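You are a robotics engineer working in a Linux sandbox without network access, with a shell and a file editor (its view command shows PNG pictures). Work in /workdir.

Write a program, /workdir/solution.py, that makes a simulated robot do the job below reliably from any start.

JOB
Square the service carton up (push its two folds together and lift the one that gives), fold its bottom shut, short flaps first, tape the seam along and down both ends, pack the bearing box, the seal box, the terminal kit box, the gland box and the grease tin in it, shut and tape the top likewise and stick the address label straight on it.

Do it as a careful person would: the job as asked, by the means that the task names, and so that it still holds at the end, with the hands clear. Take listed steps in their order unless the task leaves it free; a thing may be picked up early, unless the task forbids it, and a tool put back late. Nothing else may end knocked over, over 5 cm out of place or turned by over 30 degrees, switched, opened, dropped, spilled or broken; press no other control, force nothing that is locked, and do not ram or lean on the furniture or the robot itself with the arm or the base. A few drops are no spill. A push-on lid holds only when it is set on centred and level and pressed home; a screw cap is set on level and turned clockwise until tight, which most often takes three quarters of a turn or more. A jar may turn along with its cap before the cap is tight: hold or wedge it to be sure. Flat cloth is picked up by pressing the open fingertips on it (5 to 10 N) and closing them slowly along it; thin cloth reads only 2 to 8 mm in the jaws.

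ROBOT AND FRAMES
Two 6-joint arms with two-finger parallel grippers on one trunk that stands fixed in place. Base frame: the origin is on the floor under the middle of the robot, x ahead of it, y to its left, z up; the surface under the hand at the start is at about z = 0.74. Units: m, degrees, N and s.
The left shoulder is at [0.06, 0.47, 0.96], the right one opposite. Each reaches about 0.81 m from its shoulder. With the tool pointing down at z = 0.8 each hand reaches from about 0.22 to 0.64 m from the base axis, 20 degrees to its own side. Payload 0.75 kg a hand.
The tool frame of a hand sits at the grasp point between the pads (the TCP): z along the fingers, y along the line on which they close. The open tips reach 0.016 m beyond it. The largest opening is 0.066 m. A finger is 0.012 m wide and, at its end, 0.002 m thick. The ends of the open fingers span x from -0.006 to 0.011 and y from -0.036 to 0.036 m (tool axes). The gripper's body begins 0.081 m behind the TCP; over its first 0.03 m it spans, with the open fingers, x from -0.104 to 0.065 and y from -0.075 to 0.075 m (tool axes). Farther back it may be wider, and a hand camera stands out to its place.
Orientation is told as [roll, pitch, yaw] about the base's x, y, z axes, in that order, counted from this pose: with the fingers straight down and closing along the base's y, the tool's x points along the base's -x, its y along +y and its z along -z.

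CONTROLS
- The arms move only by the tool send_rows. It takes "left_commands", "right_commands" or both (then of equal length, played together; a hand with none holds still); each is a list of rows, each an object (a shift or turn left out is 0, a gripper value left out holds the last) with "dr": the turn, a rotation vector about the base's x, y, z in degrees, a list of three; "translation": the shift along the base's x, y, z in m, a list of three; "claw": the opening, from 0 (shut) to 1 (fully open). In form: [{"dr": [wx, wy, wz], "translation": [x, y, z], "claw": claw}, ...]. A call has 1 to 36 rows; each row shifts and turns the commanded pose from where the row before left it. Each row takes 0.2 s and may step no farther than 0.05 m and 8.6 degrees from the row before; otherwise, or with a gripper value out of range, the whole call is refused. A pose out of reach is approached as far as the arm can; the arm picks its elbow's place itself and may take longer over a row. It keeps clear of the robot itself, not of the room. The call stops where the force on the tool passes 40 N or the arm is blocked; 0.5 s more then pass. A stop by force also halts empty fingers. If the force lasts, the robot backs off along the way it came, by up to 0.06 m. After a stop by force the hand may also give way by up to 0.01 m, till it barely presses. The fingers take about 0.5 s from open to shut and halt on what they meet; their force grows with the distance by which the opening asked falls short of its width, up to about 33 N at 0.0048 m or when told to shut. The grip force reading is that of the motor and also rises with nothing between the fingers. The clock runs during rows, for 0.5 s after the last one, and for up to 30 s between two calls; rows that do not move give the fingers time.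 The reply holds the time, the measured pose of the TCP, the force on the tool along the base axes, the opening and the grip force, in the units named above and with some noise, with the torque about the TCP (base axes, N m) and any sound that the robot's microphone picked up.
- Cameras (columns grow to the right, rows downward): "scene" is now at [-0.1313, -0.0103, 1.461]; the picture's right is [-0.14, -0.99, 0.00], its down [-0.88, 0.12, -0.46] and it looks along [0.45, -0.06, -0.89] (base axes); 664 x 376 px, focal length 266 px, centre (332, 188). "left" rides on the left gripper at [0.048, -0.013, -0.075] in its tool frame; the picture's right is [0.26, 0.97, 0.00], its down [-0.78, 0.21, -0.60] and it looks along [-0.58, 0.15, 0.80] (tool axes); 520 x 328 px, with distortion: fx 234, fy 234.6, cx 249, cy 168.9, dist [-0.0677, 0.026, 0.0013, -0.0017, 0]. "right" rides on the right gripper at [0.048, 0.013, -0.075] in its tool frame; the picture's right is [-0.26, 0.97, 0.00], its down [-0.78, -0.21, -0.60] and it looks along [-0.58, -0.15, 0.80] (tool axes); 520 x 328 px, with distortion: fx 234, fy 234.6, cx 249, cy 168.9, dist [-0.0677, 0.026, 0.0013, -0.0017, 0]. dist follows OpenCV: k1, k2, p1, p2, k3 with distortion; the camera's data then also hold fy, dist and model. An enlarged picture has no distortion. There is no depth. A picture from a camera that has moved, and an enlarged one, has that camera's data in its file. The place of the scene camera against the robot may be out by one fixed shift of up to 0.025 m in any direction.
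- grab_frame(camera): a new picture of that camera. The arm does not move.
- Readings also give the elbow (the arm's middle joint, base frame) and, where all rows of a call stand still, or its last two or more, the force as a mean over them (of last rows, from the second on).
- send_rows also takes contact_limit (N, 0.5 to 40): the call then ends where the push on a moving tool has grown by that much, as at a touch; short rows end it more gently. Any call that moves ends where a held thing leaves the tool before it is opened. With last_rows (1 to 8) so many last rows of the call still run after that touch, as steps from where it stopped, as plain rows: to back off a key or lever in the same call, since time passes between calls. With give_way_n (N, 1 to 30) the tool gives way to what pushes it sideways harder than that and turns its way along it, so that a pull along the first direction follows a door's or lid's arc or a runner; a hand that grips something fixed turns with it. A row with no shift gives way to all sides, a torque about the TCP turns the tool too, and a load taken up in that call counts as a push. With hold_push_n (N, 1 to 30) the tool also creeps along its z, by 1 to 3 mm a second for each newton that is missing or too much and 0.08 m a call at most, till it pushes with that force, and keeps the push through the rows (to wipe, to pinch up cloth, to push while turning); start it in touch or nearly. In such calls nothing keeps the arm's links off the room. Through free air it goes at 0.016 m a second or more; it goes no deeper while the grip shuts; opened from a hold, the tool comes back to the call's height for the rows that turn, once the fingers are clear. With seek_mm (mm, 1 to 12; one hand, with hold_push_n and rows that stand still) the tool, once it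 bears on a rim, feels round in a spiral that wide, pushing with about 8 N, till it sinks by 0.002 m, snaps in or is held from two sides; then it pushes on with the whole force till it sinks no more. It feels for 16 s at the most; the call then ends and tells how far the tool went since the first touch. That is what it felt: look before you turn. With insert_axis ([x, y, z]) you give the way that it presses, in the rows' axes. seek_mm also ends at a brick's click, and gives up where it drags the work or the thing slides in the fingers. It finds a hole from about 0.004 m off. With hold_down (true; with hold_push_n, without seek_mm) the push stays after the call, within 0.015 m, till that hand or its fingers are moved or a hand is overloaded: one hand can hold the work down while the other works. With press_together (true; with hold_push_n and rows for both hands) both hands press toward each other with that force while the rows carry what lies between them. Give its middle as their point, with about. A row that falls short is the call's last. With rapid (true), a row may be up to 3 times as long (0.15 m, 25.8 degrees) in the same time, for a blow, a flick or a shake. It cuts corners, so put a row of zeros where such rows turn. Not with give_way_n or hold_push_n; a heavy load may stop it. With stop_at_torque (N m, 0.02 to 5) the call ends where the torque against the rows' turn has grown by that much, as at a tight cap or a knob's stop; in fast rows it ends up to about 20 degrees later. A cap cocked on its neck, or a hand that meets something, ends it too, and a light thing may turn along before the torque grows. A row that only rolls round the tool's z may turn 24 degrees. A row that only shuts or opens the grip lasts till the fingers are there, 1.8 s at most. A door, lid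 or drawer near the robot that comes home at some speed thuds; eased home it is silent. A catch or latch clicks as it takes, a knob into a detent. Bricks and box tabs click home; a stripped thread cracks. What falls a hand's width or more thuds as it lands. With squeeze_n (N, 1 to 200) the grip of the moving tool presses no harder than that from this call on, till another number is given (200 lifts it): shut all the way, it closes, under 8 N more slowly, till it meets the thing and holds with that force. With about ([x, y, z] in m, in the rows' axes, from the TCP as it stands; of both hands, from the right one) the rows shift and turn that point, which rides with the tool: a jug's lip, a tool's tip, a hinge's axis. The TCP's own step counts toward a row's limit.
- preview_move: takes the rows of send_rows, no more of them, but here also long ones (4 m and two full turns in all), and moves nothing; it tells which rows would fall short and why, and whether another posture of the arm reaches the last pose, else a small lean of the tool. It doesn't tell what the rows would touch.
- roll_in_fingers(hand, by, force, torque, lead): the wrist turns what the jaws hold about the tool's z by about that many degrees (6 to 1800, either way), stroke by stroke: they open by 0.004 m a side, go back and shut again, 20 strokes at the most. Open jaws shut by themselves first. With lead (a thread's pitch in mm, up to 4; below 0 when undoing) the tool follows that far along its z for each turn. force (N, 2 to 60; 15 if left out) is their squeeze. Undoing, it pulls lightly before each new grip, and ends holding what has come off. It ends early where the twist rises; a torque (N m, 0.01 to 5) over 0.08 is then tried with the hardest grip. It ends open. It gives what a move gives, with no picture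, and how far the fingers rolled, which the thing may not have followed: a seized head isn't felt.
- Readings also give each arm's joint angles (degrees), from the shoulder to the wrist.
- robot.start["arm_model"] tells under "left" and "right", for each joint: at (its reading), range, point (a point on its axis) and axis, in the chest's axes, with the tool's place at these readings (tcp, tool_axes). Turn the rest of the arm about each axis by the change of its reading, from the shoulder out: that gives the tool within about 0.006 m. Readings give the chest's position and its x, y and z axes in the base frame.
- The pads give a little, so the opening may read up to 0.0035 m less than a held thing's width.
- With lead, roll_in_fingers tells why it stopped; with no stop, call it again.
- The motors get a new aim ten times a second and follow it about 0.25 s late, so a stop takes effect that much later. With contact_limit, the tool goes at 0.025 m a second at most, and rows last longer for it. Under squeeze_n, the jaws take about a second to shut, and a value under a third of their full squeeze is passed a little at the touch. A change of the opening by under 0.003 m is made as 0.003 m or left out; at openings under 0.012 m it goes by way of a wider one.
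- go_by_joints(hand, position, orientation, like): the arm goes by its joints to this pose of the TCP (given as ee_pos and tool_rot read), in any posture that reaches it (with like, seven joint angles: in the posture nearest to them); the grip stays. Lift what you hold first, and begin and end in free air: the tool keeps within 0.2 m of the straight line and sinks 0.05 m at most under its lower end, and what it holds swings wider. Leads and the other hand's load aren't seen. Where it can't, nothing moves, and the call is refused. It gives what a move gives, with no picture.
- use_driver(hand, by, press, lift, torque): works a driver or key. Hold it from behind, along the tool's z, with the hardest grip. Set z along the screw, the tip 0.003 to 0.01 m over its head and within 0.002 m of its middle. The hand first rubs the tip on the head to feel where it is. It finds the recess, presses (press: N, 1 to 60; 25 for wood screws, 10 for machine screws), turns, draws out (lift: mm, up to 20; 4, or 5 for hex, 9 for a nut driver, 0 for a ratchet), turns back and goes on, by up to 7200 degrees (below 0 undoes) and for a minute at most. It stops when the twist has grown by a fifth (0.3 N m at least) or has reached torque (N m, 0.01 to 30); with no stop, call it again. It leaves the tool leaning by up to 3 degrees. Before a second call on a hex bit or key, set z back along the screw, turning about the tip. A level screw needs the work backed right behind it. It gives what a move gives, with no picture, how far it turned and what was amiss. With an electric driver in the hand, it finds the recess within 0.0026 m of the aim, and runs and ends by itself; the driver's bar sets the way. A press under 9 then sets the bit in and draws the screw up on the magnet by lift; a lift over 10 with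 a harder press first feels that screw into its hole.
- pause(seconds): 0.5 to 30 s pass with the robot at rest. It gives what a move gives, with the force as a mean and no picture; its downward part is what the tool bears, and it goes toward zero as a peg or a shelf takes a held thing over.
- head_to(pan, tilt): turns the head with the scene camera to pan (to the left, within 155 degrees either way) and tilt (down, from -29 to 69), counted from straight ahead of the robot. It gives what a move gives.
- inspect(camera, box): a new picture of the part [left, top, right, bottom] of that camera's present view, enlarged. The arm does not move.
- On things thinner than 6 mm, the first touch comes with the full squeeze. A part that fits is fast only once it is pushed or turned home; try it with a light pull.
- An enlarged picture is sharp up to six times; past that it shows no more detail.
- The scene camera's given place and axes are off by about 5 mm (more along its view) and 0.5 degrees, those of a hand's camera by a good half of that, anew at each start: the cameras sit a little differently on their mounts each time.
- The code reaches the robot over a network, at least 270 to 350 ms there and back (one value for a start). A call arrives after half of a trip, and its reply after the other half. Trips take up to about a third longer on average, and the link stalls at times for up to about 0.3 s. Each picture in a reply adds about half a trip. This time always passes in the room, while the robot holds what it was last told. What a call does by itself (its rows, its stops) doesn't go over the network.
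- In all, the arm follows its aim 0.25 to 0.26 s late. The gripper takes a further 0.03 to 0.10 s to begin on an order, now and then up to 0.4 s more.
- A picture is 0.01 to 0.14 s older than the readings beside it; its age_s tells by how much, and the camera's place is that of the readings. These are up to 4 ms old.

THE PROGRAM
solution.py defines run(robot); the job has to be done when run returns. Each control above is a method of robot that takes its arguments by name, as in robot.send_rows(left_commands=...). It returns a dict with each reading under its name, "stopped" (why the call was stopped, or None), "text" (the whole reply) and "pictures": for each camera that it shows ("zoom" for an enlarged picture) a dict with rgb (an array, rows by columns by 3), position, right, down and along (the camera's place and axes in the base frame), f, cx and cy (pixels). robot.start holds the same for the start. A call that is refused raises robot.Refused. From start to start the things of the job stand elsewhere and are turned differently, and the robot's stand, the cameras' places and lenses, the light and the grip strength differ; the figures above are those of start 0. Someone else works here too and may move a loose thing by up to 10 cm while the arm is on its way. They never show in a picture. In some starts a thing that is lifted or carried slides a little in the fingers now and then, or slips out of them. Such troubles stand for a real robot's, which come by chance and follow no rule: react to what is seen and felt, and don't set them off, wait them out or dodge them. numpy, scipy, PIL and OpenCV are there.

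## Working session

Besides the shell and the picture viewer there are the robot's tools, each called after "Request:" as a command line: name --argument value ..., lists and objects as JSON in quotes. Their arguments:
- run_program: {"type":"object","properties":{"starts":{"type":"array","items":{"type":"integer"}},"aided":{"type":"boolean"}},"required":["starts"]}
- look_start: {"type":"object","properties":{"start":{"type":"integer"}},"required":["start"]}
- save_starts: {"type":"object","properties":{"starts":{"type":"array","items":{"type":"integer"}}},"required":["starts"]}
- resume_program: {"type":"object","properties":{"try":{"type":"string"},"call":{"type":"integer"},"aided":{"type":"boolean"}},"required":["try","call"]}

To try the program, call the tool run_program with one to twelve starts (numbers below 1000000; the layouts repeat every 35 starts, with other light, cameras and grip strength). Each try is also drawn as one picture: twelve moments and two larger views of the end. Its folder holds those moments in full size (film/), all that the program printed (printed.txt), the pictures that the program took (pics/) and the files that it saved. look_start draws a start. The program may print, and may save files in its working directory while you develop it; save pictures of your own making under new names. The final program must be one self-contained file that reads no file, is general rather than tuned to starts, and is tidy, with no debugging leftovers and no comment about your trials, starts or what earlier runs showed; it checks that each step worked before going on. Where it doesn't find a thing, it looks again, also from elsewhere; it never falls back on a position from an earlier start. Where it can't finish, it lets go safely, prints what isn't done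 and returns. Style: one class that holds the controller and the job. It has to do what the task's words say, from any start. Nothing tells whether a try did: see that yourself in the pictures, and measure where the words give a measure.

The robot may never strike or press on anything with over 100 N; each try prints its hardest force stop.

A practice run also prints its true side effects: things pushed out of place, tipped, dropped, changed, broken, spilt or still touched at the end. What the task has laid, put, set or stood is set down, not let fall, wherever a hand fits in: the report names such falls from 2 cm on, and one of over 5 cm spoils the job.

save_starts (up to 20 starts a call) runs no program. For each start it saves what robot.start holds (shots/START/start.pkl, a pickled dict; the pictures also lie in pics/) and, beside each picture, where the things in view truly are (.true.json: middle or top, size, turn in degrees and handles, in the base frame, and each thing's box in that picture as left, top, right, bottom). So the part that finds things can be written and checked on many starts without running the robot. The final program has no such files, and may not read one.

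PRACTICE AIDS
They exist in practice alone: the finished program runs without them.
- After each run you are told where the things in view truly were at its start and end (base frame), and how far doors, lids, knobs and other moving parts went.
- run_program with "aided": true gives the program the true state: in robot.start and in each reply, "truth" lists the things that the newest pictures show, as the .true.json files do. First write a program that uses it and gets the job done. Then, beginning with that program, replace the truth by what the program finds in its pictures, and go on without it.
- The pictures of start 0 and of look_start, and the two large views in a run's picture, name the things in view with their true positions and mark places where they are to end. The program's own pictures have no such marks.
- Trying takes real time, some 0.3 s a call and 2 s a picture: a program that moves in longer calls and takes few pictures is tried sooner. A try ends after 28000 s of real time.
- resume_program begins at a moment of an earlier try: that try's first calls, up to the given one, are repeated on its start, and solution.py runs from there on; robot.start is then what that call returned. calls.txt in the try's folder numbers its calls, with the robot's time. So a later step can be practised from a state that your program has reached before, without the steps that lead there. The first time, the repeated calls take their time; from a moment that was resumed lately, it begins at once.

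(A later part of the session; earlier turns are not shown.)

```bash
cd /workdir && cat src/00_head.py
```

```text
"""Erects, packs, tapes and labels the service carton.

Lengths are in metres, angles in degrees. A pose is (position, rotation matrix) in the base frame; a waypoint
adds the wrench that the hand is to exert there. A place is (x, y, yaw) on the bench. A shape is a list of convex
parts, each given by its corners. The carton's axes are u (along the seam), w (across it) and up.
"""
import re
from collections import namedtuple
from itertools import product

import cv2
import numpy as np
from scipy.ndimage import gaussian_filter1d
from scipy.optimize import minimize
from scipy.spatial.transform import Rotation


def vec(*values):
    return np.array(values[0] if len(values) == 1 else values, float)


X, Y, Z = np.eye(3)
ZERO = np.zeros(3)
DOWN = np.diag([-1., 1., -1.])
LEFT, RIGHT = HANDS = ('left', 'right')
SIDE = {LEFT: 1, RIGHT: -1}
BENCH = 0.74

JOINT_LOW = vec(-175, -104, 2, -175, -105, -175)
JOINT_HIGH = vec(175, 70, 178, 175, 126, 175)
STIFFNESS = vec(78, 180, 180, 50, 50, 10)           # N m per radian
UPPER_ARM, FOREARM, HAND_LENGTH = vec(.06, 0, .3), .3, .1998
EASY_REACH = .565                                   # farther from the shoulder the force reading is unusable
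OPENING = .066
TIP = vec(0, 0, .016)
HULL = vec([(x, y * s, z) for s in (-1, 1) for x, y, z in (
    (0, .036, .016), (.022, .075, -.072), (-.022, .075, -.072), (.022, .075, -.1), (-.022, .075, -.1),
    (.065, .027, -.065), (.065, .027, -.092), (-.115, .022, -.1), (-.115, .022, -.145),
    (.04, .04, -.22), (-.04, .04, -.22))])
CAMERA_EYE = {hand: vec(.048, -.013 * SIDE[hand], -.075) for hand in HANDS}

# How far things may be from where they read. An arm's rows: six joints, its camera's shift and turn, its foot's.
ARM_DOUBT = vec([1, .6, .6], [3, 3, 3], [.003] * 3, [.35] * 3, [.004] * 3, [.4, .4, .01])
SCENE_DOUBT = vec([.015] * 3, [.6] * 3)

HALF_CARTON = vec(.122, .087, 0)                    # to the middle of the walls
FLAP, FLOOR = .086, .008
AJAR = -43                                          # where the front top flap rests while the carton is packed
RIM_ON_FLAPS, RIM_ON_BOTTOM = .187, .104            # height of the long flaps' creases
TOP_SITE = vec(-.035, .02, -35)
SITE = vec(.39, -.05, -25)                          # where both hands reach the carton best

WARM = vec(1, 0, -1)


def unit(v):
    return v / np.linalg.norm(v, axis=-1, keepdims=True)


def cos_sin(angle):
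    return np.cos(np.radians(angle)), np.sin(np.radians(angle))


def bearing(v):
    return np.degrees(np.arctan2(v[1], v[0]))


def wrap(angle, period=360):
    return (angle + period / 2) % period - period / 2


def spin(rotation_vector):
    return cv2.Rodrigues(np.radians(rotation_vector))[0]


def rotvec(matrix):
    return Rotation.from_matrix(matrix).as_rotvec(degrees=True)


def rz(angle):
    return spin(Z * angle)


def aim(heading, lean=0., roll=0.):
    """Fingers leaning from straight down toward a heading, then rolled about themselves."""
    return rz(heading) @ spin(-Y * lean) @ DOWN @ rz(roll)


def at(point, rotation, force=ZERO, offset=TIP):
    """The waypoint that has the tool's point `offset` at `point`, pushing there with `force`."""
    arm = rotation @ offset
    return point - arm, rotation, np.r_[force, np.cross(arm, force)]


def shifted(pose, by=ZERO, force=ZERO):
    return at(pose[0] + by, pose[1], force, ZERO)


def facing(hand, eye, target, roll=0.):
    """The waypoint that has the hand's camera at `eye` and shows the target clear of the fingers."""
    sight = unit(target - eye)
    rotation = aim(bearing(sight), np.degrees(np.arccos(-sight[2])), roll) @ spin(vec(6 * SIDE[hand], 23, 0))
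    return at(eye, rotation, offset=CAMERA_EYE[hand])


def blend(a, b, share):
    return (a[0] + (b[0] - a[0]) * share, spin(rotvec(b[1] @ a[1].T) * share) @ a[1],
            *(x + (y - x) * share for x, y in zip(a[2:], b[2:])))


def steps_between(a, b, shift, turn):
    return int(np.ceil(max(np.linalg.norm(b[0] - a[0]) / shift, np.linalg.norm(rotvec(b[1] @ a[1].T)) / turn) - 1e-6))


def lowest(pose):
    return pose[0][2] + (HULL @ pose[1][2]).min()


def hand_points(opening):
    """Points all over a hand, in its tool's axes."""
    fingers = [(x * min(.006 + .32 * back, .028), side * min(opening / 2 + y, .075), .016 - back)
               for back in np.arange(0, .088, .011) for y in (0, .002 + .45 * back) for x in (-1, 1) for side in (-1, 1)]
    return np.r_[fingers, block((-.022, .022), np.linspace(-.075, .075, 7), (-.072, -.1)),
                 block([.065], (-.027, 0, .027), (-.065, -.092)), block((-.06, -.09, -.115), (-.022, .022), (-.1, -.145)),
                 block((-.04, 0, .04), (-.04, 0, .04), np.arange(-.11, -.3, -.03))]


def clearance(points, obstacles):
    """The least distance from these points to blocks on the bench, each given by its place and size."""
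    return min((np.abs((points - spot(place)) @ rz(place[2])) - size * (.5, .5, 1)).max(1).min() for place, size in obstacles)


def moved(place, x=0., y=0.):
    return place + rz(place[2]) @ vec(x, y, 0)


def shoulder(hand):
    return vec(.06, .47 * SIDE[hand], .96)


def stretch(hand, pose):
    """The wrist's distance from the shoulder."""
    return np.linalg.norm(pose[0] - pose[1][:, 2] * HAND_LENGTH - shoulder(hand))


def forward(hand, joints):
    """The tool's pose, and each joint's axis and pivot."""
    twist = -SIDE[hand] * Z
    point, rotation, hinges = shoulder(hand), np.eye(3), []
    for angle, axis, link in zip(joints, (twist, Y, Y, twist, Y, twist),
                                 (ZERO, UPPER_ARM, Z * FOREARM, ZERO, ZERO, Z * HAND_LENGTH)):
        hinges.append((rotation @ axis, point))
        rotation = rotation @ spin(axis * angle)
        point = point + rotation @ link
    return point, rotation, hinges


def jacobian(hand, joints):
    point, _, hinges = forward(hand, joints)
    axes, pivots = map(np.array, zip(*hinges))
    return np.c_[np.cross(axes, point - pivots), axes].T


def inverse(hand, pose, wrist_bend=1):
    """Joint angles with the elbow up and the wrist bent forward (1) or back (-1); NaN out of reach."""
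    wrist = pose[0] - pose[1][:, 2] * HAND_LENGTH - shoulder(hand)
    upper, crank = np.linalg.norm(UPPER_ARM), np.arctan2(UPPER_ARM[0], UPPER_ARM[2])
    cosine = (wrist @ wrist - upper ** 2 - FOREARM ** 2) / (2 * upper * FOREARM)
    if abs(cosine) > 1:
        return np.full(6, np.nan)
    bend = np.arccos(cosine)
    lift = np.degrees(np.arctan2(np.hypot(*wrist[:2]), wrist[2]) - crank
                      - np.arctan2(FOREARM * np.sin(bend), upper + FOREARM * cosine))
    waist, elbow = bearing(wrist), np.degrees(bend + crank)
    rest = (rz(waist) @ spin(Y * (lift + elbow))).T @ pose[1]
    sign = -SIDE[hand]
    return vec(sign * waist, lift, elbow, sign * bearing(rest[:, 2] * wrist_bend),
               wrist_bend * np.degrees(np.arccos(np.clip(rest[2, 2], -1, 1))), sign * bearing(rest[2, :2] * (-1, 1) * wrist_bend))


def block(xs, ys, zs):
    return vec(list(product(xs, ys, zs)))


def drum(x, y, radius, zs):
    return vec([(x + radius * c, y + radius * s, z) for c, s in zip(*cos_sin(np.arange(0, 360, 15))) for z in zs])


def spot(place, height=0.):
    return vec(place[0], place[1], BENCH + height)


def placed(shape, place):
    rotation = rz(place[2])
    return [spot(place) + part @ rotation.T for part in shape]


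def flat_carton():
    """The upper faces of the folded carton, about the middle of the wall that it lies on."""
    left = [block((-.1178, .046), (-.1356, .1356), [0]), block((-.1215, .05), (-.05, .05), [0])]
    right = [block((.054, .2878), (-.137, .137), [.0117]), block((.05, .2915), (-.052, .052), [.0117])]
    return [part + np.outer(.006 + .019 * part[:, 0], Z) for part in left] + right


def lying_carton(slant):
    part = block((-.124, .124), (-.136, .136), (0, .177))
    return [part + np.outer(part[:, 2] * np.radians(slant), X)]


def standing_carton(rim, flaps):
    """The carton with its upper flaps (at -u, +u, -w, +w) folded in by these angles from upright."""
    shape = [block((-.124, .124), (-.089, .089), (0, rim - .002))]
    for wall, angle in zip((-X, X, -Y, Y), flaps):
        half = np.where(wall, .002, HALF_CARTON - .005)
        flap = block((-half[0], half[0]), (-half[1], half[1]), (0, FLAP))
        shape.append(flap @ spin(np.cross(wall, Z) * angle).T + crease(wall, rim))
    return shape


def crease(wall, rim):
    return wall * HALF_CARTON + Z * (rim - .004 * abs(wall[0]))


def project(view, points):
    local = (points - view['eye']) @ view['axes']
    return view['centre'] + view['focal'] * local[..., :2] / np.maximum(local[..., 2:], .02)


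def sample(image, pixels):
    """The image's values at these pixels; NaN outside it."""
    grid = pixels.astype('f4').reshape(len(pixels), -1, 2)
    values = cv2.remap(image, grid[..., 0], grid[..., 1], cv2.INTER_LINEAR, borderValue=(np.nan,) * 3)
    return values.reshape(pixels.shape[:-1] + image.shape[2:])


def silhouette(pixels, shape, size):
    """The mask of a shape whose corners show at these pixels, and the rim of each part as corner indices."""
    mask, rims, first = np.zeros(size, 'f4'), [], 0
    for part in shape:
        rims.append(first + cv2.convexHull(pixels[first:first + len(part)].astype('f4'), returnPoints=False)[:, 0])
        cv2.fillConvexPoly(mask, (pixels[rims[-1]] * 16).round().astype('i4'), 1, shift=4)
        first += len(part)
    return mask, rims


def edge_marks(view, shape, tint, reach):
    """Looks across the shape's outline, `reach` pixels to each side, for where the tint ends.

    Gives each outline point as weights of the corners, its outward normal and the edge found (NaN for none).
    """
    corners = np.concatenate(shape)
    pixels, each = project(view, corners), np.eye(len(corners))
    mask, rims = silhouette(pixels, shape, view['rgb'].shape[:2])
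    weights, tangents = [], []
    for a, b in ((a, b) for rim in rims for a, b in zip(rim, np.roll(rim, -1))):
        count = min(int(np.linalg.norm(pixels[b] - pixels[a]) / 8 + .5), 40)
        weights += [each[a] + (each[b] - each[a]) * (i + .5) / count for i in range(count)]
        tangents += [pixels[b] - pixels[a]] * count
    weights, tangents = vec(weights), unit(vec(tangents))
    points, normals = project(view, weights @ corners), tangents[:, ::-1] * (1, -1)
    outer = sample(mask, points[:, None] + normals[:, None] * vec(2.5, 5, 8)[:, None]).max(1) < .5
    weights, tangents, points, normals = (x[outer] for x in (weights, tangents, points, normals))
    if not outer.any():
        return weights, normals, points
    offsets = np.arange(-reach - 4, reach + 4.01, .5)
    colours = sample(view['rgb'], points[:, None, None] + offsets[:, None, None] * normals[:, None, None]
                     + np.arange(-2, 3)[:, None] * tangents[:, None, None]).mean(2)
    fall = np.nan_to_num(-2 * gaussian_filter1d(colours @ tint, 2, axis=1, order=1))
    light = colours.max(2)
    fall[~(np.roll(light, -7, 1) > .35 * np.roll(light, 7, 1)) & (tint.sum() == 0)] = 0     # hidden by an arm
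    fall[:, :8] = fall[:, -8:] = 0
    best = np.clip(fall.argmax(1), 1, len(offsets) - 2)
    before, peak, after = (fall[np.arange(len(best)), best + i] for i in (-1, 0, 1))
    found = offsets[best] + .25 * (before - after) / np.minimum(before - 2 * peak + after, -1e-6)
    found[(peak < 4) | (before <= 0) | (after <= 0)] = np.nan
    return weights, normals, points + found[:, None] * normals


def confirmed(view, shape, tint):
    """The share of the shape's outline that lies on an edge of the picture."""
    weights, _, edges = edge_marks(view, shape, tint, 4)
    return np.sum(np.linalg.norm(project(view, weights @ np.concatenate(shape)) - edges, axis=1) < 1.5) / max(len(edges), 1)


def fit_outline(model, guess, doubt, tint, reach):
    """Tunes the values of `model` (values -> shape, views) until the shape's outline lies on the pictures' edges."""
    def misses(change):
        shape, views = model(guess + change * doubt)
        corners = np.concatenate(shape)
        return np.concatenate([((project(view, weights @ corners) - edges) * normals).sum(1)
                               for view, (weights, normals, edges) in zip(views, marks)])

    change = np.zeros(len(guess))
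    for pixels in np.r_[np.geomspace(reach, 4, 5).round(), 4]:
        shape, views = model(guess + change * doubt)
        marks = [edge_marks(view, shape, tint, pixels) for view in views]
        for scale in pixels / vec(3, 5, 7):
            miss = misses(change)
            slopes = np.nan_to_num([misses(change + step) - miss for step in np.eye(len(guess)) * .01]) / .01
            weighted = slopes * np.nan_to_num(.25 / (scale ** 2 + miss ** 2))
            change -= np.linalg.solve(weighted @ slopes.T + np.eye(len(guess)), weighted @ np.nan_to_num(miss) + change)
    return guess + change * doubt


def tan(colours):
    """How much like card these colours are, from 0 to 1."""
    red, green, blue = np.moveaxis(colours, -1, 0)
    return np.clip((red - blue) / (red + 1e-3) * 8 - .6, 0, 1) * (green > .68 * red) * (blue > .3 * red) * (red > .6)


def hued(hue, spread, saturation):
    def likeness(colours):
        hues, saturations, _ = cv2.split(cv2.cvtColor(colours.astype('f4'), cv2.COLOR_RGB2HSV))
        return (np.abs(wrap(hues - hue)) < spread) * np.clip((saturations - saturation) * 8, 0, 1)
    return likeness


def grey(colours):
    return np.clip(2 - 8 * np.ptp(colours, axis=-1) / (colours.max(-1) + 1e-3), 0, 1)


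def print_shades(item, points):
    """The shade that an item's top has at these points of it."""
    shades = np.zeros(points.shape[:-1])
    for half, low, high, shade in item.marks:
        inside = np.minimum(half * item.size[0] - np.abs(points[..., 0]),
                            (high - low) / 2 * item.size[1] - np.abs(points[..., 1] - (high + low) / 2 * item.size[1]))
        shades += (shade - shades) * np.clip(.5 + inside / .002, 0, 1)
    return shades


def fit_print(view, item, top, doubt):
    """Tunes the values of `top` (values -> pose of the item's top) until its print lies on the picture's.

    Gives the values and the likeness, up to 1.
    """
    points = block(*(np.linspace(-.47, .47, 60) * item.size[axis] for axis in (0, 1)), [0])
    shades, image = print_shades(item, points), cv2.GaussianBlur(view['rgb'] @ item.tint.astype('f4'), (0, 0), 1)

    def cost(change):
        origin, axes = top(change * doubt)
        seen = sample(image, project(view, origin + points @ axes.T))
        shown = ~np.isnan(seen)
        return .003 * change @ change - (np.corrcoef(seen[shown], shades[shown])[0, 1] if shown.mean() > .6 else 0)

    steps = np.eye(len(doubt))
    start = min(np.r_[steps * 0, steps, -steps, steps * 2, steps * -2], key=cost)
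    best = minimize(cost, start, method='Nelder-Mead', options=dict(initial_simplex=np.r_[[start], start + steps / 2], xatol=.02))
    return best.x * doubt, -best.fun


# The `marks` on an item's top show in `tint`; each is (half width, from, to, shade), in parts of the top's size.
Item = namedtuple('Item', 'name size tint likeness marks')
BOX_PRINT = (.35, .29, .39, .5), (.42, .04, .16, .45), (.3, -.13, -.02, .45), (.36, -.445, -.23, 1), (.27, -.41, -.27, .55)
BEARINGS = Item('bearing box', vec(.052, .052, .034), X, hued(212, 25, .2), BOX_PRINT)
SEALS = Item('seal box', vec(.045, .06, .024), X, hued(140, 35, .2), BOX_PRINT)
TERMINALS = Item('terminal kit box', vec(.05, .078, .036), Y, grey, BOX_PRINT)
GLANDS = Item('gland box', vec(.048, .07, .032), Z, hued(25, 20, .2), BOX_PRINT)
TIN = Item('grease tin', vec(.051, .051, .037), vec(.4, .4, -1), hued(55, 20, .12), [(.33, -.3, .3, 1)])
BOXES = [BEARINGS, SEALS, TERMINALS, GLANDS]
FEEDER = vec(.12, .118, .075)
LABEL = Item('address label', vec(.092, .13, .075), Z, grey,
             ((.413, -.438, .438, 1), (.33, .33, .39, .7), (.3, -.07, .18, .85), (.29, -.32, -.17, .55)))

# Degrees and metres by which a grasp differs from one straight down across an item's middle.
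Grasp = namedtuple('Grasp', 'turn lean skew roll slide')

# `outline` is told from the bench by `tint`; `patch` is the part that has the thing's own colour.
Thing = namedtuple('Thing', 'name outline tint patch likeness yaws')

# The tape gun as it lies, about its roller: x from the handle to the roller, y toward the roll.
HANDLE = block((-.294, -.165), (.022, .0425), (.016, .043))
GUN = Thing('tape gun', [drum(-.105, .06, .054, (.005, .054)), HANDLE], WARM,
            [drum(-.105, .06, .037, [.055]), HANDLE], hued(0, 13, .3), range(-60, 61, 4))
SPARE_ROLL = Thing('spare roll', [drum(0, 0, .054, (0, .048))], WARM, [drum(0, 0, .054, (0, .048))], hued(30, 15, .35), [0])
ROLLER, GUN_GRIP, GUN_HEEL = vec(0, 0, .029), vec(-.187, .032, .019), vec(.008, -.007, 0)
ROLLER_RADIUS = .012


def gun_rotation(yaw, pitch, roll=90):
    return rz(yaw) @ spin(Y * pitch) @ spin(X * roll)


class Trouble(Exception):
    """A step has not worked."""
```

```bash
cd /workdir && cat src/10_arms.py src/20_eyes.py
```

```text
class Packer:
    def __init__(self, robot):
        self.robot = robot
        self.reading = dict(robot.start)
        self.error = {LEFT: ARM_DOUBT * 0, RIGHT: ARM_DOUBT * 0, 'scene': SCENE_DOUBT * 0}
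        self.goal = {hand: shifted(self.read_pose(hand)) for hand in HANDS}
        self.command = {hand: self.read_pose(hand) for hand in HANDS}
        self.last_way = {hand: np.zeros(6) for hand in HANDS}
        self.trim = {hand: np.zeros(6) for hand in HANDS}
        self.load = {hand: (0, ZERO) for hand in HANDS}
        self.working_point = {hand: ZERO for hand in HANDS}
        self.bend = {hand: 1 for hand in HANDS}
        self.heard = ''
        self.overview = None
        self.carton, self.rim, self.slant, self.site = None, RIM_ON_FLAPS, 0, SITE
        self.gun_place, self.gun_in_hand = None, None
        self.places, self.packed, self.in_hand = {}, [], None
        self.obstacles = {'platform': (ZERO, vec(.36, 1.6, .093))}

    # ---- The arms: soft joints with friction, which read a few degrees wrong ----

    def call(self, control, **arguments):
        try:
            reply = getattr(self.robot, control)(**arguments)
        except self.robot.Refused as refusal:
            raise Trouble(f'{control} was refused: {refusal}')
        self.reading.update(reply)
        self.heard += reply.get('heard') or ''
        return reply

    def read_pose(self, hand):
        angles = self.reading[hand + '_tool_rot']
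        return vec(self.reading[hand + '_ee_pos']), Rotation.from_euler('xyz', angles, degrees=True).as_matrix() @ DOWN

    def opening(self, hand):
        return self.reading[hand + '_opening']

    def true_pose(self, hand, joints):
        error = self.error[hand]
        point, rotation, _ = forward(hand, joints + error[:2].ravel())
        tilt = spin(error[5])
        return shoulder(hand) + error[4] + tilt @ (point - shoulder(hand)), tilt @ rotation

    def pose(self, hand):
        return self.true_pose(hand, inverse(hand, self.read_pose(hand), self.bend[hand]))

    def joints(self, hand, pose):
        """What the joints read when the tool truly has this pose."""
        error = self.error[hand]
        back = spin(-error[5])
        pose = shoulder(hand) + back @ (pose[0] - shoulder(hand) - error[4]), back @ pose[1]
        return inverse(hand, pose, self.bend[hand]) - error[:2].ravel()

    def reachable(self, hand, pose, margin=8):
        joints = self.joints(hand, pose)
        play = np.r_[joints - JOINT_LOW, JOINT_HIGH - joints, joints[4] * self.bend[hand] - 1]
        return stretch(hand, pose) < EASY_REACH and play.min() > margin

    def lead(self, hand, waypoint, way):
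        """The command that holds a waypoint against the arm's sag, its friction, its load and the push asked."""
        joints = self.joints(hand, waypoint)
        if not np.all((JOINT_LOW < joints) & (joints < JOINT_HIGH)):
            raise Trouble(f'the {hand} arm cannot reach {waypoint[0].round(3)}')
        rates = jacobian(hand, joints)
        lever = rates[2]
        sag = vec(0, -.15 - 2.2 * lever[1], .45, -2.6 * lever[3], -1.2 * lever[4], 0)
        friction = vec(.15, .1 + 1.15 * abs(lever[1]), .32, .18, .22, .1)
        weight, centre = self.load[hand]
        wrench = waypoint[2] + at(ZERO, waypoint[1], Z * weight, centre)[2]
        return forward(hand, joints - sag + friction * way + np.degrees(wrench @ rates / STIFFNESS) + self.trim[hand])[:2]

    def move(self, left=None, right=None, speed=.15, turning=35, rows=1, rest=1, claw=None, sliding=1., **options):
        """Takes each hand through its waypoint or list of waypoints, in step with the other."""
        routes = {hand: route if isinstance(route, list) else [route]
                  for hand, route in zip(HANDS, (left, right)) if route is not None}
        ticks = [{hand: (self.goal[hand], self.last_way[hand]) for hand in routes}]
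        for leg in range(max(map(len, routes.values()))):
            ends = {hand: (ticks[-1][hand][0], route[min(leg, len(route) - 1)]) for hand, route in routes.items()}
            count = max(rows, *(steps_between(*pair, speed * .2, turning * .2) for pair in ends.values()))
            for share in np.arange(1, count + 1) / count:
                before, after = ticks[-1], {}
                for hand, pair in ends.items():
                    waypoint = blend(*pair, share)
                    turned = self.joints(hand, waypoint) - self.joints(hand, before[hand][0])
                    way = np.clip(before[hand][1] + turned / .04, -1, 1)
                    after[hand] = waypoint, way, self.lead(hand, waypoint, way * sliding)
                ticks.append(after)
        self.send(ticks[1:] + ticks[-1:] * rest, claw if isinstance(claw, dict) else dict.fromkeys(routes, claw), options)

    def send(self, ticks, claws, options, retries=2):
        """Plays the ticks' commands. Far out, the joints' friction can pass for a blow: such a stop is played through."""
        rows, tick_of_row, last = {hand: [] for hand in ticks[0]}, [], dict(self.command)
        for index, tick in enumerate(ticks):
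            parts = max(1, *(steps_between(last[hand], tick[hand][2], .049, 8.5) for hand in tick))
            tick_of_row += [index] * parts
            for hand, (_, _, command) in tick.items():
                rows[hand] += [{'translation': ((command[0] - last[hand][0]) / parts).tolist(),
                                'dr': (rotvec(command[1] @ last[hand][1].T) / parts).tolist(),
                                **({} if claws.get(hand) is None else {'claw': float(claws[hand])})}] * parts
                last[hand] = command
        for first in range(0, len(tick_of_row), 36):
            reply = self.call('send_rows', **{hand + '_commands': rows[hand][first:first + 36] for hand in rows}, **options)
            stop = reply['stopped'] or 'out of reach' * ('out of reach' in reply['text'])
            if stop:
                held = {hand: (self.goal[hand], self.last_way[hand], self.command[hand]) for hand in HANDS}
                self.command = {hand: self.read_pose(hand) for hand in HANDS}
                blow = re.search(r'row (\d+) \((left|right) hand\): the force', stop)
                if blow and retries and stretch(blow[2], self.read_pose(blow[2])) > .5:
                    rest = ticks[tick_of_row[first + int(blow[1]) - 1]:]
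                    return self.send([{**held, **tick} for tick in rest], claws, options, retries - 1)
                self.goal = {hand: shifted(self.pose(hand)) for hand in HANDS}
                self.trim = {hand: np.zeros(6) for hand in HANDS}
                raise Trouble(f'a move was cut short ({stop})')
        for hand, state in ticks[-1].items():
            self.goal[hand], self.last_way[hand], self.command[hand] = state

    def shift(self, left=None, right=None, **options):
        self.move(*(by if by is None else shifted(self.goal[hand], by) for hand, by in zip(HANDS, (left, right))), **options)

    def grip(self, claw, *hands, **options):
        self.move(**{hand: self.goal[hand] for hand in hands}, claw=claw, rest=4, **options)

    def travel(self, left=None, right=None, **options):
        """Goes through free air by the joints, sinking no lower than at either end."""
        routes = {}
        ends = {hand: end for hand, end in zip(HANDS, (left, right)) if end is not None}
        spans = {hand: (self.joints(hand, self.goal[hand]), self.joints(hand, end)) for hand, end in ends.items()}
        widest = np.max([np.abs(last - first) for first, last in spans.values()])
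        if np.isnan(widest):
            raise Trouble('a pose is out of reach')
        for hand, (first, last) in spans.items():
            floor = min(lowest(self.goal[hand]), lowest(ends[hand]))
            poses = [self.true_pose(hand, joints) for joints in np.linspace(first, last, int(widest / 7) + 2)[1:]]
            routes[hand] = [shifted(pose, Z * max(0, floor - lowest(pose))) for pose in poses]
            self.trim[hand] = np.zeros(6)
        self.move(**routes, speed=.22, turning=40, **options)

    def restart_arm(self, hand, pose):
        """Brings an arm, whatever its posture and last command, to a pose in free air."""
        self.trim[hand], self.last_way[hand] = np.zeros(6), np.zeros(6)
        command = self.lead(hand, pose, 0)
        self.call('go_by_joints', hand=hand, position=command[0].tolist(), like=np.insert(self.joints(hand, pose), 2, 0).tolist(),
                  orientation=Rotation.from_matrix(command[1] @ DOWN).as_euler('xyz', degrees=True).tolist())
        self.goal[hand], self.command[hand] = pose, command

    def lag(self, hand):
        goal, pose = self.goal[hand], self.pose(hand)
        return goal[0] - pose[0] + (goal[1] - pose[1]) @ self.working_point[hand]

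    def settle(self, *hands, rounds=2, along=(X, Y, Z)):
        """Trims away what is left between the hands and their goals, along some of the carton's axes."""
        axes = vec(along) @ rz(self.carton[2]).T
        for _ in range(rounds):
            lags = {hand: axes @ self.lag(hand) @ axes for hand in hands}
            lags = {hand: np.clip(lag, -.008, .008) for hand, lag in lags.items() if np.linalg.norm(lag) > .001}
            if not lags:
                return
            for hand, lag in lags.items():
                rates = jacobian(hand, self.joints(hand, self.goal[hand]))
                turn = np.r_[np.degrees(np.linalg.solve(rates[:3, :3], lag)), ZERO]
                turn[np.abs(turn) < .04] = 0
                self.trim[hand] = self.trim[hand] + turn * np.where(self.last_way[hand] * turn < 0, .5, 1)
                self.last_way[hand] = np.where(turn, np.sign(turn), self.last_way[hand])
            self.move(**{hand: self.goal[hand] for hand in lags})

    def feel(self, *hands, way=-Z, step=.004, most=.04, lag=.0035):
        """Steps the hands along a direction until each is held up, and leaves them just touching."""
        touches = {}
        for _ in range(round(most / step)):
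            self.shift(**{hand: way * step for hand in hands if hand not in touches}, speed=.03)
            for hand in hands:
                if hand not in touches and self.lag(hand) @ way > lag:
                    touches[hand] = shifted(self.goal[hand], -way * (self.lag(hand) @ way))
            if len(touches) == len(hands):
                return self.move(**touches, sliding=0)
        raise Trouble('nothing was felt where something should be')

    # ---- The cameras ----

    def snap(self, camera, box=None):
        """A picture without distortion, with the camera's pose as it reads."""
        reply = self.call('inspect', camera=camera, box=box) if box else self.call('grab_frame', camera=camera)
        picture, = reply['pictures'].values()
        view = dict(camera=camera, rgb=picture['rgb'].astype('f4'), eye=vec(picture['position']),
                    axes=np.c_[picture['right'], picture['down'], picture['along']],
                    focal=vec(picture['f'], picture.get('fy', picture['f'])), centre=vec(picture['cx'], picture['cy']))
        if picture.get('dist') is not None:
            lens = np.r_[np.c_[np.diag(view['focal']), view['centre']], [Z]]
            maps = cv2.initUndistortRectifyMap(lens, vec(picture['dist']), None, lens, view['rgb'].shape[1::-1], cv2.CV_32F)
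            view['rgb'] = sample(view['rgb'], np.dstack(maps))
        if camera in HANDS:
            point, rotation = self.read_pose(camera)
            view.update(joints=inverse(camera, (point, rotation), self.bend[camera]),
                        eye=(view['eye'] - point) @ rotation, axes=rotation.T @ view['axes'])
        return view

    def corrected(self, view):
        camera = view['camera']
        point, rotation = self.true_pose(camera, view['joints']) if camera in HANDS else (ZERO, np.eye(3))
        shift, turn = self.error[camera][2:4] if camera in HANDS else self.error[camera]
        return dict(view, eye=point + rotation @ (view['eye'] + shift), axes=rotation @ spin(turn) @ view['axes'])

    def look(self, camera):
        return self.corrected(self.snap(camera))

    def zoom_box(self, point, radius):
        """The part of the scene camera's view that holds a ball of this radius."""
        view = self.corrected(self.overview)
        size = vec(view['rgb'].shape[1::-1])
        half = size * np.clip(radius * view['focal'][1] / np.linalg.norm(point - view['eye']) / size[1], 1 / 12, .5)
        middle = np.clip(project(view, point), half, size - half)
        return np.r_[middle - half, middle + half].round().astype(int).tolist()

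    def zoom(self, point, radius):
        return self.corrected(self.snap('scene', self.zoom_box(point, radius)))

    def search(self, view, shape, likeness, around, half_size, yaws, cell=.003):
        """The place near `around` at which a shape best covers the pixels of its colour, and how well (up to 1)."""
        height = max(part[:, 2].max() for part in shape)
        xs, ys = (middle + np.arange(-half, half, cell) for middle, half in zip(around, half_size))
        ground = np.dstack([*np.meshgrid(xs, ys, indexing='ij'), np.full((len(xs), len(ys)), BENCH + height)])
        score = np.nan_to_num(likeness(self.balanced(view, sample(view['rgb'], project(view, ground))))).astype('f4')
        half, best = int(max(np.abs(part).max() for part in shape) * 1.3 / cell) + 12, (-1, None)
        for yaw in yaws:
            rays = np.concatenate(placed(shape, (*around[:2], yaw))) - view['eye']
            hits = view['eye'] + rays * (BENCH + height - view['eye'][2]) / rays[:, 2:]
            inside = silhouette((hits[:, :2] - around[:2])[:, ::-1] / cell + half, shape, (2 * half + 1,) * 2)[0]
            border = cv2.dilate(inside, np.ones((7, 7))) - inside
            match = cv2.filter2D(score, -1, inside / inside.sum() - border / border.sum(), borderType=cv2.BORDER_CONSTANT)
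            i, j = np.unravel_index(match.argmax(), match.shape)
            best = max(best, (match[i, j], (xs[i], ys[j], yaw)))
        return vec(best[1]), best[0]

    def balanced(self, view, colours):
        """Colours as multiples of the bench's."""
        seen = sample(view['rgb'], project(view, block(np.arange(.32, .62, .01), np.arange(-.5, .5, .01), [BENCH])))
        seen = seen[seen.max(1) > np.nanmedian(seen.max(1)) / 2]
        tinge = np.ptp(seen, axis=1) / seen.max(1)
        return colours / np.median(seen[tinge <= np.percentile(tinge, 40)], 0)

    def search_print(self, view, item, around, half_size, cell=.002):
        """The place near `around` at which an item's colour and print show best, and how well (up to 1)."""
        xs, ys = (middle + np.arange(-half, half, cell) for middle, half in zip(around, half_size))
        ground = block(xs, ys, [BENCH + item.size[2]]).reshape(len(xs), len(ys), 3)
        colours = np.nan_to_num(self.balanced(view, sample(view['rgb'], project(view, ground))))
        seen, like = colours @ item.tint, item.likeness(colours).astype(float)
        span = np.arange(-(half := int(np.hypot(*item.size[:2]) / 2 / cell)), half + 1) * cell
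        candidates = []
        for yaw in range(0, 360, 6):
            points = block(span, span, [0]).reshape(len(span), -1, 3) @ rz(yaw)
            top = np.all(np.abs(points) < item.size * .47, axis=2)
            top, shades = top / top.sum(), print_shades(item, points)
            own = top * (shades > .5 if item.marks is not BOX_PRINT else shades < .1)
            shades -= (shades * top).sum()
            spread = cv2.filter2D(seen ** 2, -1, top) - cv2.filter2D(seen, -1, top) ** 2 + .002
            match = (cv2.filter2D(seen, -1, shades * top) / np.sqrt(spread * (shades ** 2 * top).sum())
                     * np.minimum(cv2.filter2D(like, -1, own / own.sum()) * 1.4, 1))
            i, j = np.unravel_index(match.argmax(), match.shape)
            candidates.append((match[i, j], xs[i], ys[j], yaw))
        fits = [self.locate_print(view, item, vec(place)) for match, *place in sorted(candidates)[-6:] if match > .5]
        return max(fits, key=lambda fit: fit[1], default=(None, 0))

    def locate_print(self, view, item, place):
        change, match = fit_print(view, item, lambda values: (spot(place + values, item.size[2]), rz(place[2] + values[2])),
                                  vec(.004, .004, 4))
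        return place + change, match

    def locate(self, shape, guess, views, tint=WARM, reach=20, doubt=(.02, .02, 5)):
        place = fit_outline(lambda values: (placed(shape, values), views), vec(guess), vec(doubt), tint, reach)
        return place, max(confirmed(view, placed(shape, place), tint) for view in views)

    def find(self, thing):
        """A thing's place, from the scene camera; None if it is not seen."""
        place, match = self.search(self.look('scene'), thing.patch, thing.likeness, vec(.47, 0), (.33, .7), thing.yaws)
        view = self.zoom(placed([np.concatenate(thing.outline)], place)[0].mean(0), .17)
        place, share = self.locate(thing.outline, place, [view], thing.tint)
        self.drawn(thing.name, [view], placed(thing.outline, place), place, match, share)  #dev
        return place if match > .3 and share > .4 else None

    def side_views(self, hand):
        """Pictures of a hand's side of the bench: first from the head, then from the hand."""
        self.park(hand)
        yield self.zoom(vec(.46, .3 * SIDE[hand], BENCH), .3)
        for x, y in ((.33, .15), (.58, .12), (.58, .42), (.33, .45)):
            target = vec(x, y * SIDE[hand], BENCH)
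            self.travel(**{hand: facing(hand, vec(x / 2 + .14, (y / 2 + .2) * SIDE[hand], 1.1), target)}, rest=3)
            yield self.look(hand)
        self.park(hand)

    def survey(self, hand, wanted):
        """Notes where the things still on a hand's side are, and looks on until the wanted items are among them."""
        items = [item for item in ([TIN] if hand == RIGHT else BOXES + [LABEL]) if item.name not in self.packed]
        around, found = vec(.47, .3 * SIDE[hand], 0), {}
        for count, view in enumerate(self.side_views(hand)):
            for item in items:
                place, match = (None, 0) if item.name in found else self.search_print(view, item, around, (.28, .34))
                if match > .78:
                    found[item.name] = place
                    self.obstacles[item.name] = (moved(place, y=.026), FEEDER) if item is LABEL else (place, item.size)
                self.log('  seen', item.name, match, place, self.thing(item.name))  #dev
            if count == 0 and hand == LEFT:
                place, match = self.search(view, SPARE_ROLL.patch, SPARE_ROLL.likeness, vec(.47, .52), (.2, .2), [0])
                self.log('  roll', place, match, self.thing('parcel tape roll'))  #dev
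                if match > .4:
                    self.obstacles[SPARE_ROLL.name] = place, vec(.1, .1, .048)
            if all(item.name in found for item in wanted):
                return self.places.update(found)
        raise Trouble(' and '.join(f'the {item.name}' for item in wanted if item.name not in found) + ' cannot be seen')

    def free_place(self, wanted, outline, margin, obstacles, shifts):
        """The place, near the wanted one, that keeps the outline's points this far from the obstacles."""
        def cost(place):
            gap = clearance(spot(place) + outline @ rz(place[2]).T, obstacles)
            return np.linalg.norm(place - wanted) + 2 * max(0, margin - gap) + 20 * max(0, .008 - gap)

        return min(wanted + block(*shifts, [0]), key=cost)

    def reach_over(self, hand, thing, waypoint):
        """Brings a hand to `waypoint(place)` over a thing and gives its place, as seen from there."""
        for _ in range(5):
            place = self.find(thing)
            if place is not None:
                self.travel(**{hand: waypoint(place)}, rest=3)
                view = self.look(hand)
                seen, share = self.locate(thing.outline, place, [view], thing.tint, doubt=(.008, .008, 4))
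                self.drawn(thing.name, [view], placed(thing.outline, seen), seen, share)  #dev
                if share > .45:
                    return seen
            self.park(hand)
        raise Trouble(f'the {thing.name} is not found')

    def calibration_poses(self, hand, target, count=9):
        """Poses that show the target, with the joints set as differently as may be."""
        poses = [facing(hand, vec(x, target[1] + y * SIDE[hand], z), target, roll)
                 for x, y, z, roll in product((.24, .33, .42, .51), (-.1, .02, .14, .26), (1, 1.1, 1.18), range(0, 360, 45))]
        poses = [pose for pose in poses if self.reachable(hand, pose, 14) and lowest(pose) > .92
                 and (pose[0] + HULL @ pose[1].T)[:, 0].max() < .6 and np.linalg.norm(pose[0] - target) > .22]
        joints = vec([self.joints(hand, pose) for pose in poses])
        apart = np.linalg.norm((joints[:, None] - joints) * (2, 2, 2, 1, 1.5, .7), axis=2)
        chosen = [np.argmin(np.abs(joints - self.joints(hand, self.goal[hand])).sum(1))]
        while len(chosen) < count:
            chosen.append(apart[chosen].min(0).argmax())
        for i in range(1, count):
            chosen[i:] = sorted(chosen[i:], key=lambda other: apart[chosen[i - 1], other])
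        return [poses[i] for i in chosen]

    def fit_errors(self, place, views):
        """Finds the arms' and cameras' errors from pictures of the flat carton."""
        def model(values):
            rows = values.reshape(-1, 3)
            self.error = {LEFT: rows[1:7], RIGHT: rows[7:13], 'scene': rows[13:]}
            return placed(flat_carton(), rows[0]), [self.corrected(view) for view in views]

        guess = np.r_[[place], self.error[LEFT], self.error[RIGHT], self.error['scene']].ravel()
        values = fit_outline(model, guess, np.r_[[(.03, .03, 3)], ARM_DOUBT, ARM_DOUBT, SCENE_DOUBT].ravel(), WARM, 45)
        shape, views = model(values)
        return values[:3], [confirmed(view, shape, WARM) for view in views]
```

```bash
cd /workdir && cat src/30_erect.py
```

```text
    # ---- The carton ----

    def on_carton(self, point, rotation, force=ZERO, offset=TIP):
        """A waypoint given in the carton's axes."""
        turn = rz(self.carton[2])
        return at(spot(self.carton) + turn @ point, turn @ rotation, turn @ force, offset)

    def on_flap(self, wall, angle, rotation, radius=.06, gap=.005, push=0., aside=ZERO, offset=TIP):
        """A waypoint off the outer face of an upper flap that is folded in by `angle`."""
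        c, s = cos_sin(angle)
        normal = wall * c + Z * s
        point = crease(wall, self.rim) + (Z * c - wall * s) * radius + normal * gap + aside
        return self.on_carton(point, rotation, -normal * push, offset)

    def carton_point(self, hand, offset=TIP):
        """Where a point of the tool is, in the carton's axes."""
        point, rotation = self.pose(hand)
        return (point + rotation @ offset - spot(self.carton)) @ rz(self.carton[2])

    def stretched(self, hand):
        return shifted(self.true_pose(hand, vec(0, -35, 135, 0, 20 * self.bend[hand], 0)))

    def lookout(self, hand):
        if self.bend[hand] < 0:
            return self.stretched(hand)
        return facing(hand, vec(.27, .33 * SIDE[hand], 1.17), spot(self.site, .08))

    def park(self, *hands):
        self.travel(**{hand: self.lookout(hand) for hand in hands or HANDS}, claw=1)

    def flip_wrist(self, hand):
        self.travel(**{hand: self.stretched(hand)})
        self.bend[hand] *= -1
        self.restart_arm(hand, self.stretched(hand))

    def find_carton(self, shape, guess, doubt, hands=HANDS):
        """Updates the carton's place from the lookouts, and gives the values that set its shape.

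        The hands' cameras are the surer ones, so the scene camera's error is tuned along with it.
        """
        def model(values):
            self.error['scene'] = values[-6:].reshape(2, 3)
            return placed(shape(values[3:-6]), values), [self.corrected(view) for view in views]

        self.park(*hands)
        scene_error = self.error['scene']
        for reach in (20, 35):
            views = [self.snap('scene', self.zoom_box(spot(self.carton, .1), .22)), *map(self.snap, hands)]
            values = fit_outline(model, np.r_[self.carton, guess, scene_error.ravel()],
                                 np.r_[.02, .02, 6, doubt, SCENE_DOUBT.ravel() * .4], WARM, reach)
            outline, views = model(values)
            shares = sorted(confirmed(view, outline, WARM) for view in views)
            self.drawn('carton', views, outline, values[:-6], shares)  #dev
            if shares[1] > .35:
                self.carton = values[:3]
                return values[3:-6]
            self.error['scene'] = scene_error
            self.carton = self.search(self.look('scene'), shape(guess), tan, self.carton, (.2, .2),
                                      self.carton[2] + np.arange(-40, 41, 4))[0]
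        raise Trouble('the carton is not seen as it should be')

    def find_standing(self, short, long, doubt=12, hands=HANDS):
        return self.find_carton(lambda flaps: standing_carton(self.rim, flaps), np.repeat((short, long), 2), [doubt] * 4, hands)

    def find_flat(self):
        self.overview = self.snap('scene')
        place, match = self.search(self.corrected(self.overview), flat_carton(), tan, vec(.45, 0), (.35, .6),
                                   range(-135, -44, 3), .004)
        self.log('flat', place, match)  #dev
        if match < .4:
            raise Trouble('the flat carton is not in sight')
        return place

    def calibrate(self):
        """Learns the arms' and the cameras' errors from pictures of the flat carton."""
        for hand in HANDS:
            self.restart_arm(hand, at(vec(.25, .45 * SIDE[hand], 1.08), aim(-30 * SIDE[hand], 15)))
        self.call('head_to', pan=0, tilt=55)
        place = self.find_flat()
        middle = placed([vec([[.085, 0, .01]])], place)[0][0]
        views = [self.snap('scene', self.zoom_box(middle, .2))]
        for hand in HANDS:
            for pose in self.calibration_poses(hand, middle):
                self.travel(**{hand: pose}, claw=1, rest=3)
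                views.append(self.snap(hand))
            self.park(hand)
        self.carton, shares = self.fit_errors(place, views)
        self.site = vec(max(SITE[0], self.carton[0] - .05), *SITE[1:])
        self.log('calibrated', self.carton, np.round(shares, 2), self.error)  #dev
        if shares[0] < .4 or np.median(shares) < .5:
            raise Trouble('the pictures of the flat carton do not agree')

    def square_up(self):
        """Pushes the two folds together, lifts the right one and takes it well past square, as the card springs back."""
        u = rz(self.carton[2]) @ X
        pusher, finger = aim(180, 20, 90), vec(0, -.02, .016)
        end = np.clip(self.carton[1] + .045, .04, .17)      # how far the carton is slid to the right in the end
        room = max(end, .11)                                # and meanwhile, for the left hand to lean away from it

        def swing(angle):
            c, s = cos_sin(angle)
            return vec(c - 1, 0, s - .035) * .17

        def backing(point, lean=8, force=ZERO):
            return self.on_carton(point, spin(X * max(0, 16 - lean / 2)) @ aim(0, lean), force)

        def opened(angle, force, slid=0., lean=8, height=0., press=0., gap=0.):
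            push, up_wall = -unit(X * .41 + swing(angle)) * force, vec(1 / np.tan(np.radians(angle)), 0, 1) * height
            return (backing(stop + X * (slid - gap) + up_wall, lean, -push * X * (gap == 0) - Z * 8 * (height == 0)),
                    self.on_carton(fold + X * slid + swing(angle), pusher, push - Z * press, finger))

        def corner(angle, force=0., press=0.):
            return self.on_carton(fold + swing(angle) + vec(end + .004, 0, -.002), spin(X * 20) @ aim(180, 6, 90),
                                  -X * force - Z * press, vec(0, -OPENING / 2, .016))

        def span():
            return np.linalg.norm(self.carton_point(RIGHT, finger) - self.carton_point(LEFT))

        self.travel(backing(vec(-.132, 0, .12)), self.on_carton(vec(.304, 0, .12), pusher, offset=finger),
                    claw={LEFT: 0, RIGHT: .6})
        self.shift(-Z * .09, -Z * .09, speed=.1)
        self.settle(*HANDS)
        self.shift(-Z * .02, -Z * .02, speed=.05)
        self.feel(*HANDS)
        beside, stop = self.goal[RIGHT], self.carton_point(LEFT)
        self.log('bench', stop, self.carton_point(RIGHT, finger))  #dev
        for hover in (.009, .0105, .0075, .009, .012, .006):
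            self.move(backing(stop, force=-Z * 5), shifted(beside, Z * hover))
            self.settle(RIGHT)
            for _ in range(14):
                self.shift(right=-u * .004, speed=.03)
                self.settle(RIGHT, rounds=1, along=(Y, Z))
                if self.lag(RIGHT) @ u < -.006:
                    break
            stop, fold = self.carton_point(LEFT), self.carton_point(RIGHT, finger)
            self.move(*opened(2, 16), rows=4, sliding=0)
            flat = span()
            self.note('pushed', stop, fold, flat)  #dev
            for angle, force in ((6, 18), (13, 15), (20, 11), (30, 7)):
                self.move(*opened(angle, force), rows=4, speed=.05)
                self.note('angle', angle, span() - flat, self.carton_point(RIGHT, finger) - fold - swing(angle), picture=angle > 25)  #dev
            if -.017 < span() - flat < -.006:
                break
            self.move(*opened(2, 6), speed=.05)
            self.move(right=shifted(beside, Z * .03))
        else:
            raise Trouble('the carton does not open')
        for stage in ((42, 5), (48, 4, 0, 10, .003), (54, 4, .035, 22, .004), (64, 3, .07, 36, .007), (77, 3, .1, 47, .009),
                      (86, 3, room, 52, .01), (88, 2.5, room, 52, .01, 12), (88, 2.5, room, 52, .015, 12, .012),
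                      (88, 2.5, room, 38, .07, 12, .012), (88, 2.5, room, 38, .07, 12), (88, 2.5, room, 38, .07),
                      (88, 2.5, end, 38, .07), (102, 2.5, end, 38, .07), (102, 1, end, 38, .07, 7)):
            self.move(*opened(*stage), rows=4, speed=.05)
            self.note('open', stage[0])  #dev
        self.move(right=corner(103, 1, 8), claw=1, rows=3)
        self.shift(left=Z * .06 - u * .14)
        self.move(right=[corner(110, 1, 5), corner(120, 0, 4), corner(130, 0, 4), corner(137, 0, 5)], rows=3, speed=.05)
        self.call('pause', seconds=5)
        self.note('over')  #dev
        self.move(right=[corner(angle) for angle in (127, 117, 107, 97)], speed=.06)
        self.shift(right=u * .02 + Z * .03)
        self.shift(right=u * .06 + Z * .05)
        self.carton = self.carton + np.r_[u[:2] * end, 0]
        self.slant, = self.find_carton(lambda slant: lying_carton(*slant), [8], [10])
        if abs(self.slant) > 30:
            raise Trouble('the carton has not stayed open')

    def stand_up(self):
        """Takes the open carton by its short bottom flaps and stands it, bottom up, on its top flaps."""
        start, upright = self.carton, vec(self.site[0] - .025, self.site[1] + .015, -90)

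        def holding(hand, tip, lift=0., back=0., slant=0.):
            c, s = cos_sin(tip)
            along, across = spin(Y * slant) @ Z, spin(Y * slant) @ X * -SIDE[hand]
            flap = spin(along * SIDE[hand] * -40 * np.clip((tip - 30) / 50, 0, 1)) @ -Y
            fingers = -flap * np.sin(np.radians(62)) - along * np.cos(np.radians(62))
            body = spin(-X * tip)
            rotation = body @ np.c_[np.cross(np.cross(fingers, -along), fingers), np.cross(fingers, -along), fingers]
            point = vec(-.122 * SIDE[hand], -.047, 0) + flap * .059 + along * .04 - fingers * back
            middle = vec(np.radians(slant) * .087, 0, .089 * c + .137 * s + lift)
            place = start + (upright - start) * (min(1, tip / 35), min(1, tip / 35), tip / 90)
            return at(spot(place) + rz(place[2]) @ (middle + body @ point), rz(place[2]) @ unit(rotation.T).T)

        def both(*stages, **options):
            self.move(*([holding(hand, *stage) for stage in stages] for hand in HANDS), **options)

        self.travel(*(holding(hand, 0, .03, .07, self.slant) for hand in HANDS), claw=.8)
        both((0, 0, .06, self.slant))
        self.settle(*HANDS)
        both((0, 0, 0, self.slant), speed=.06)
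        self.settle(*HANDS)
        self.grip(0, *HANDS)
        self.note('gripped', self.opening(LEFT), self.opening(RIGHT))  #dev
        self.load = dict.fromkeys(HANDS, (.6, ZERO))
        both((0, .04), speed=.08)
        both((15, .04), (30, .04), (45, .04), (60, .03), (75, .025), (90, .02), turning=30)
        self.load = dict.fromkeys(HANDS, (0, ZERO))
        self.note('stood', self.opening(LEFT), self.opening(RIGHT))  #dev
        both((90, 0), speed=.04)
        self.feel(*HANDS, lag=.003)
        self.grip(.5, *HANDS)
        self.shift(vec(0, .03, .035), vec(0, -.03, .035))
        self.shift(vec(0, .05, .02), vec(0, -.05, .02))
        self.carton = upright
        self.find_standing(-15, 0)

    def fold_short_flaps(self, deepest):
        """Folds both at once, and holds them far past square until their creases have set."""
        def flaps(angle, push=0.):
            lean = np.interp(angle, (0, 60, 90, 145), (8, 20, 28, 18))
            radius = np.interp(angle, (-45, -20, 0, 30, 60), (.095, .072, .06, .056, .054))     # keeps the carton down
            return [self.on_flap(-X * SIDE[hand], angle, aim(90 - 90 * SIDE[hand], lean), radius, push=push) for hand in HANDS]

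        self.travel(*(shifted(waypoint, Z * .06) for waypoint in flaps(-45)), claw=1)
        self.move(*flaps(-45))
        self.settle(*HANDS)
        for angle in (-30, -15, 0, 15, 30, 45, 60, 75, 90, 105, 120, (120 + deepest) / 2, deepest):
            self.move(*flaps(angle, np.interp(angle, (-30, 0, 90, 145), (0, 2.5, 3, 4.5))), speed=.05, rows=2)
            self.note('short', angle, picture=angle in (60, 90, 120))  #dev
            if angle > 50:
                self.settle(*HANDS, along=[Y])      # the grippers only just pass between the long flaps
        self.call('pause', seconds=20)
        self.note('short')  #dev
        for angle in (120, 90, 70, 50):
            self.move(*flaps(angle, 2 * (angle > 90)), speed=.08)
        self.shift(vec(0, .04, .07), vec(0, -.04, .07))

    def fold_short_bottom_flaps(self):
        self.fold_short_flaps(146)
        self.find_standing(90, 0, 5)

    def turn_lengthwise(self):
        """Takes the carton by its front flap and turns it till the seam points away from the robot."""
        def holding(share, lift=0.):
            place = self.carton + (self.site - self.carton) * share
            return at(spot(place, self.rim + .056 + lift) - rz(place[2]) @ Y * HALF_CARTON[1], aim(place[2], -15 * (1 - share)))

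        self.travel(right=holding(0, .05), claw=.7)
        self.settle(RIGHT)
        self.move(right=holding(0), speed=.06)
        self.grip(0, RIGHT)
        self.move(right=[holding(share, .005) for share in np.linspace(0, 1, 7)] + [holding(1)], turning=25)
        self.grip(.6, RIGHT)
        self.move(right=holding(1, .06))
        self.carton = self.site
        self.find_standing(90, 0, 5)

    def fold_long_flaps(self):
        """Folds one after the other, each while the other hand backs the carton up.

        A short flap that stands a little high jams one of them, until the other one has pressed it down.
        """
        rotations = {LEFT: aim(-90, 55), RIGHT: aim(90, 45)}

        def flap(hand, angle, radius=.066, gap=.004, push=0.):
            return self.on_flap(Y * SIDE[hand], angle, rotations[hand], radius, gap, push)

        def fold(hand, other, height):
            self.move(**{hand: flap(hand, 0, gap=.02), other: flap(other, 0, height, .022)})
            self.settle(*HANDS)
            for angle, push in ((0, 0), (15, 6), (30, 6), (50, 5), (70, 4), (86, 4)):
                self.move(**{hand: flap(hand, angle, push=push), other: flap(other, 0, height, .003, push * cos_sin(angle)[0])},
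                          speed=.04, rows=3)
                self.note('long', angle, picture=angle in (30, 86))  #dev
                if np.linalg.norm(self.lag(hand)) > .018:
                    break
            self.move(**{hand: [flap(hand, angle * share) for share in (.8, .45)] + [flap(hand, 0, gap=.02)],
                         other: flap(other, 0, height, .022)})
            return angle > 80

        self.travel(flap(LEFT, 0, .1, .06), flap(RIGHT, 0, .11, .06))
        folded = fold(LEFT, RIGHT, .025 if self.rim == RIM_ON_FLAPS else -.012)
        if not (fold(RIGHT, LEFT, -.012) and (folded or fold(LEFT, RIGHT, -.012))):
            raise Trouble('a long flap is jammed')
        self.move(flap(LEFT, 0, .1, .04), flap(RIGHT, 0, .1, .04), speed=.1)
        self.find_standing(90, 48)

    def hold_flaps(self):
        """Brings both long flaps down and leaves the left hand's fingers on them, one on each."""
        def left(angle, gap=.008, push=0.):
            return self.on_flap(Y, angle, aim(0, 40), .06, gap, push, vec(-.03, -OPENING / 2, 0))

        def right(angle, radius=.06, gap=.008, push=0.):
            return self.on_flap(-Y, angle, aim(90, 45), radius, gap, push, X * .07)

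        self.travel(shifted(left(45, .04), Z * .03), right(0, .1, .03), claw={LEFT: 1, RIGHT: .4})
        self.move(left(45, .04), right(45, gap=.02))
        self.settle(*HANDS)
        self.move(right=[right(angle, push=(angle - 30) / 10) for angle in (45, 60, 75, 90)], speed=.05)
        self.move([left(angle, push=(angle - 30) / 6) for angle in (45, 60, 75, 90)], speed=.05)
        self.move(right=[right(90, gap=.03), right(0, .1, .06)])
        self.settle(LEFT, along=[Y])
        self.note('held', self.carton_point(LEFT))  #dev
        self.find_standing(90, 90, 3, [RIGHT])
```

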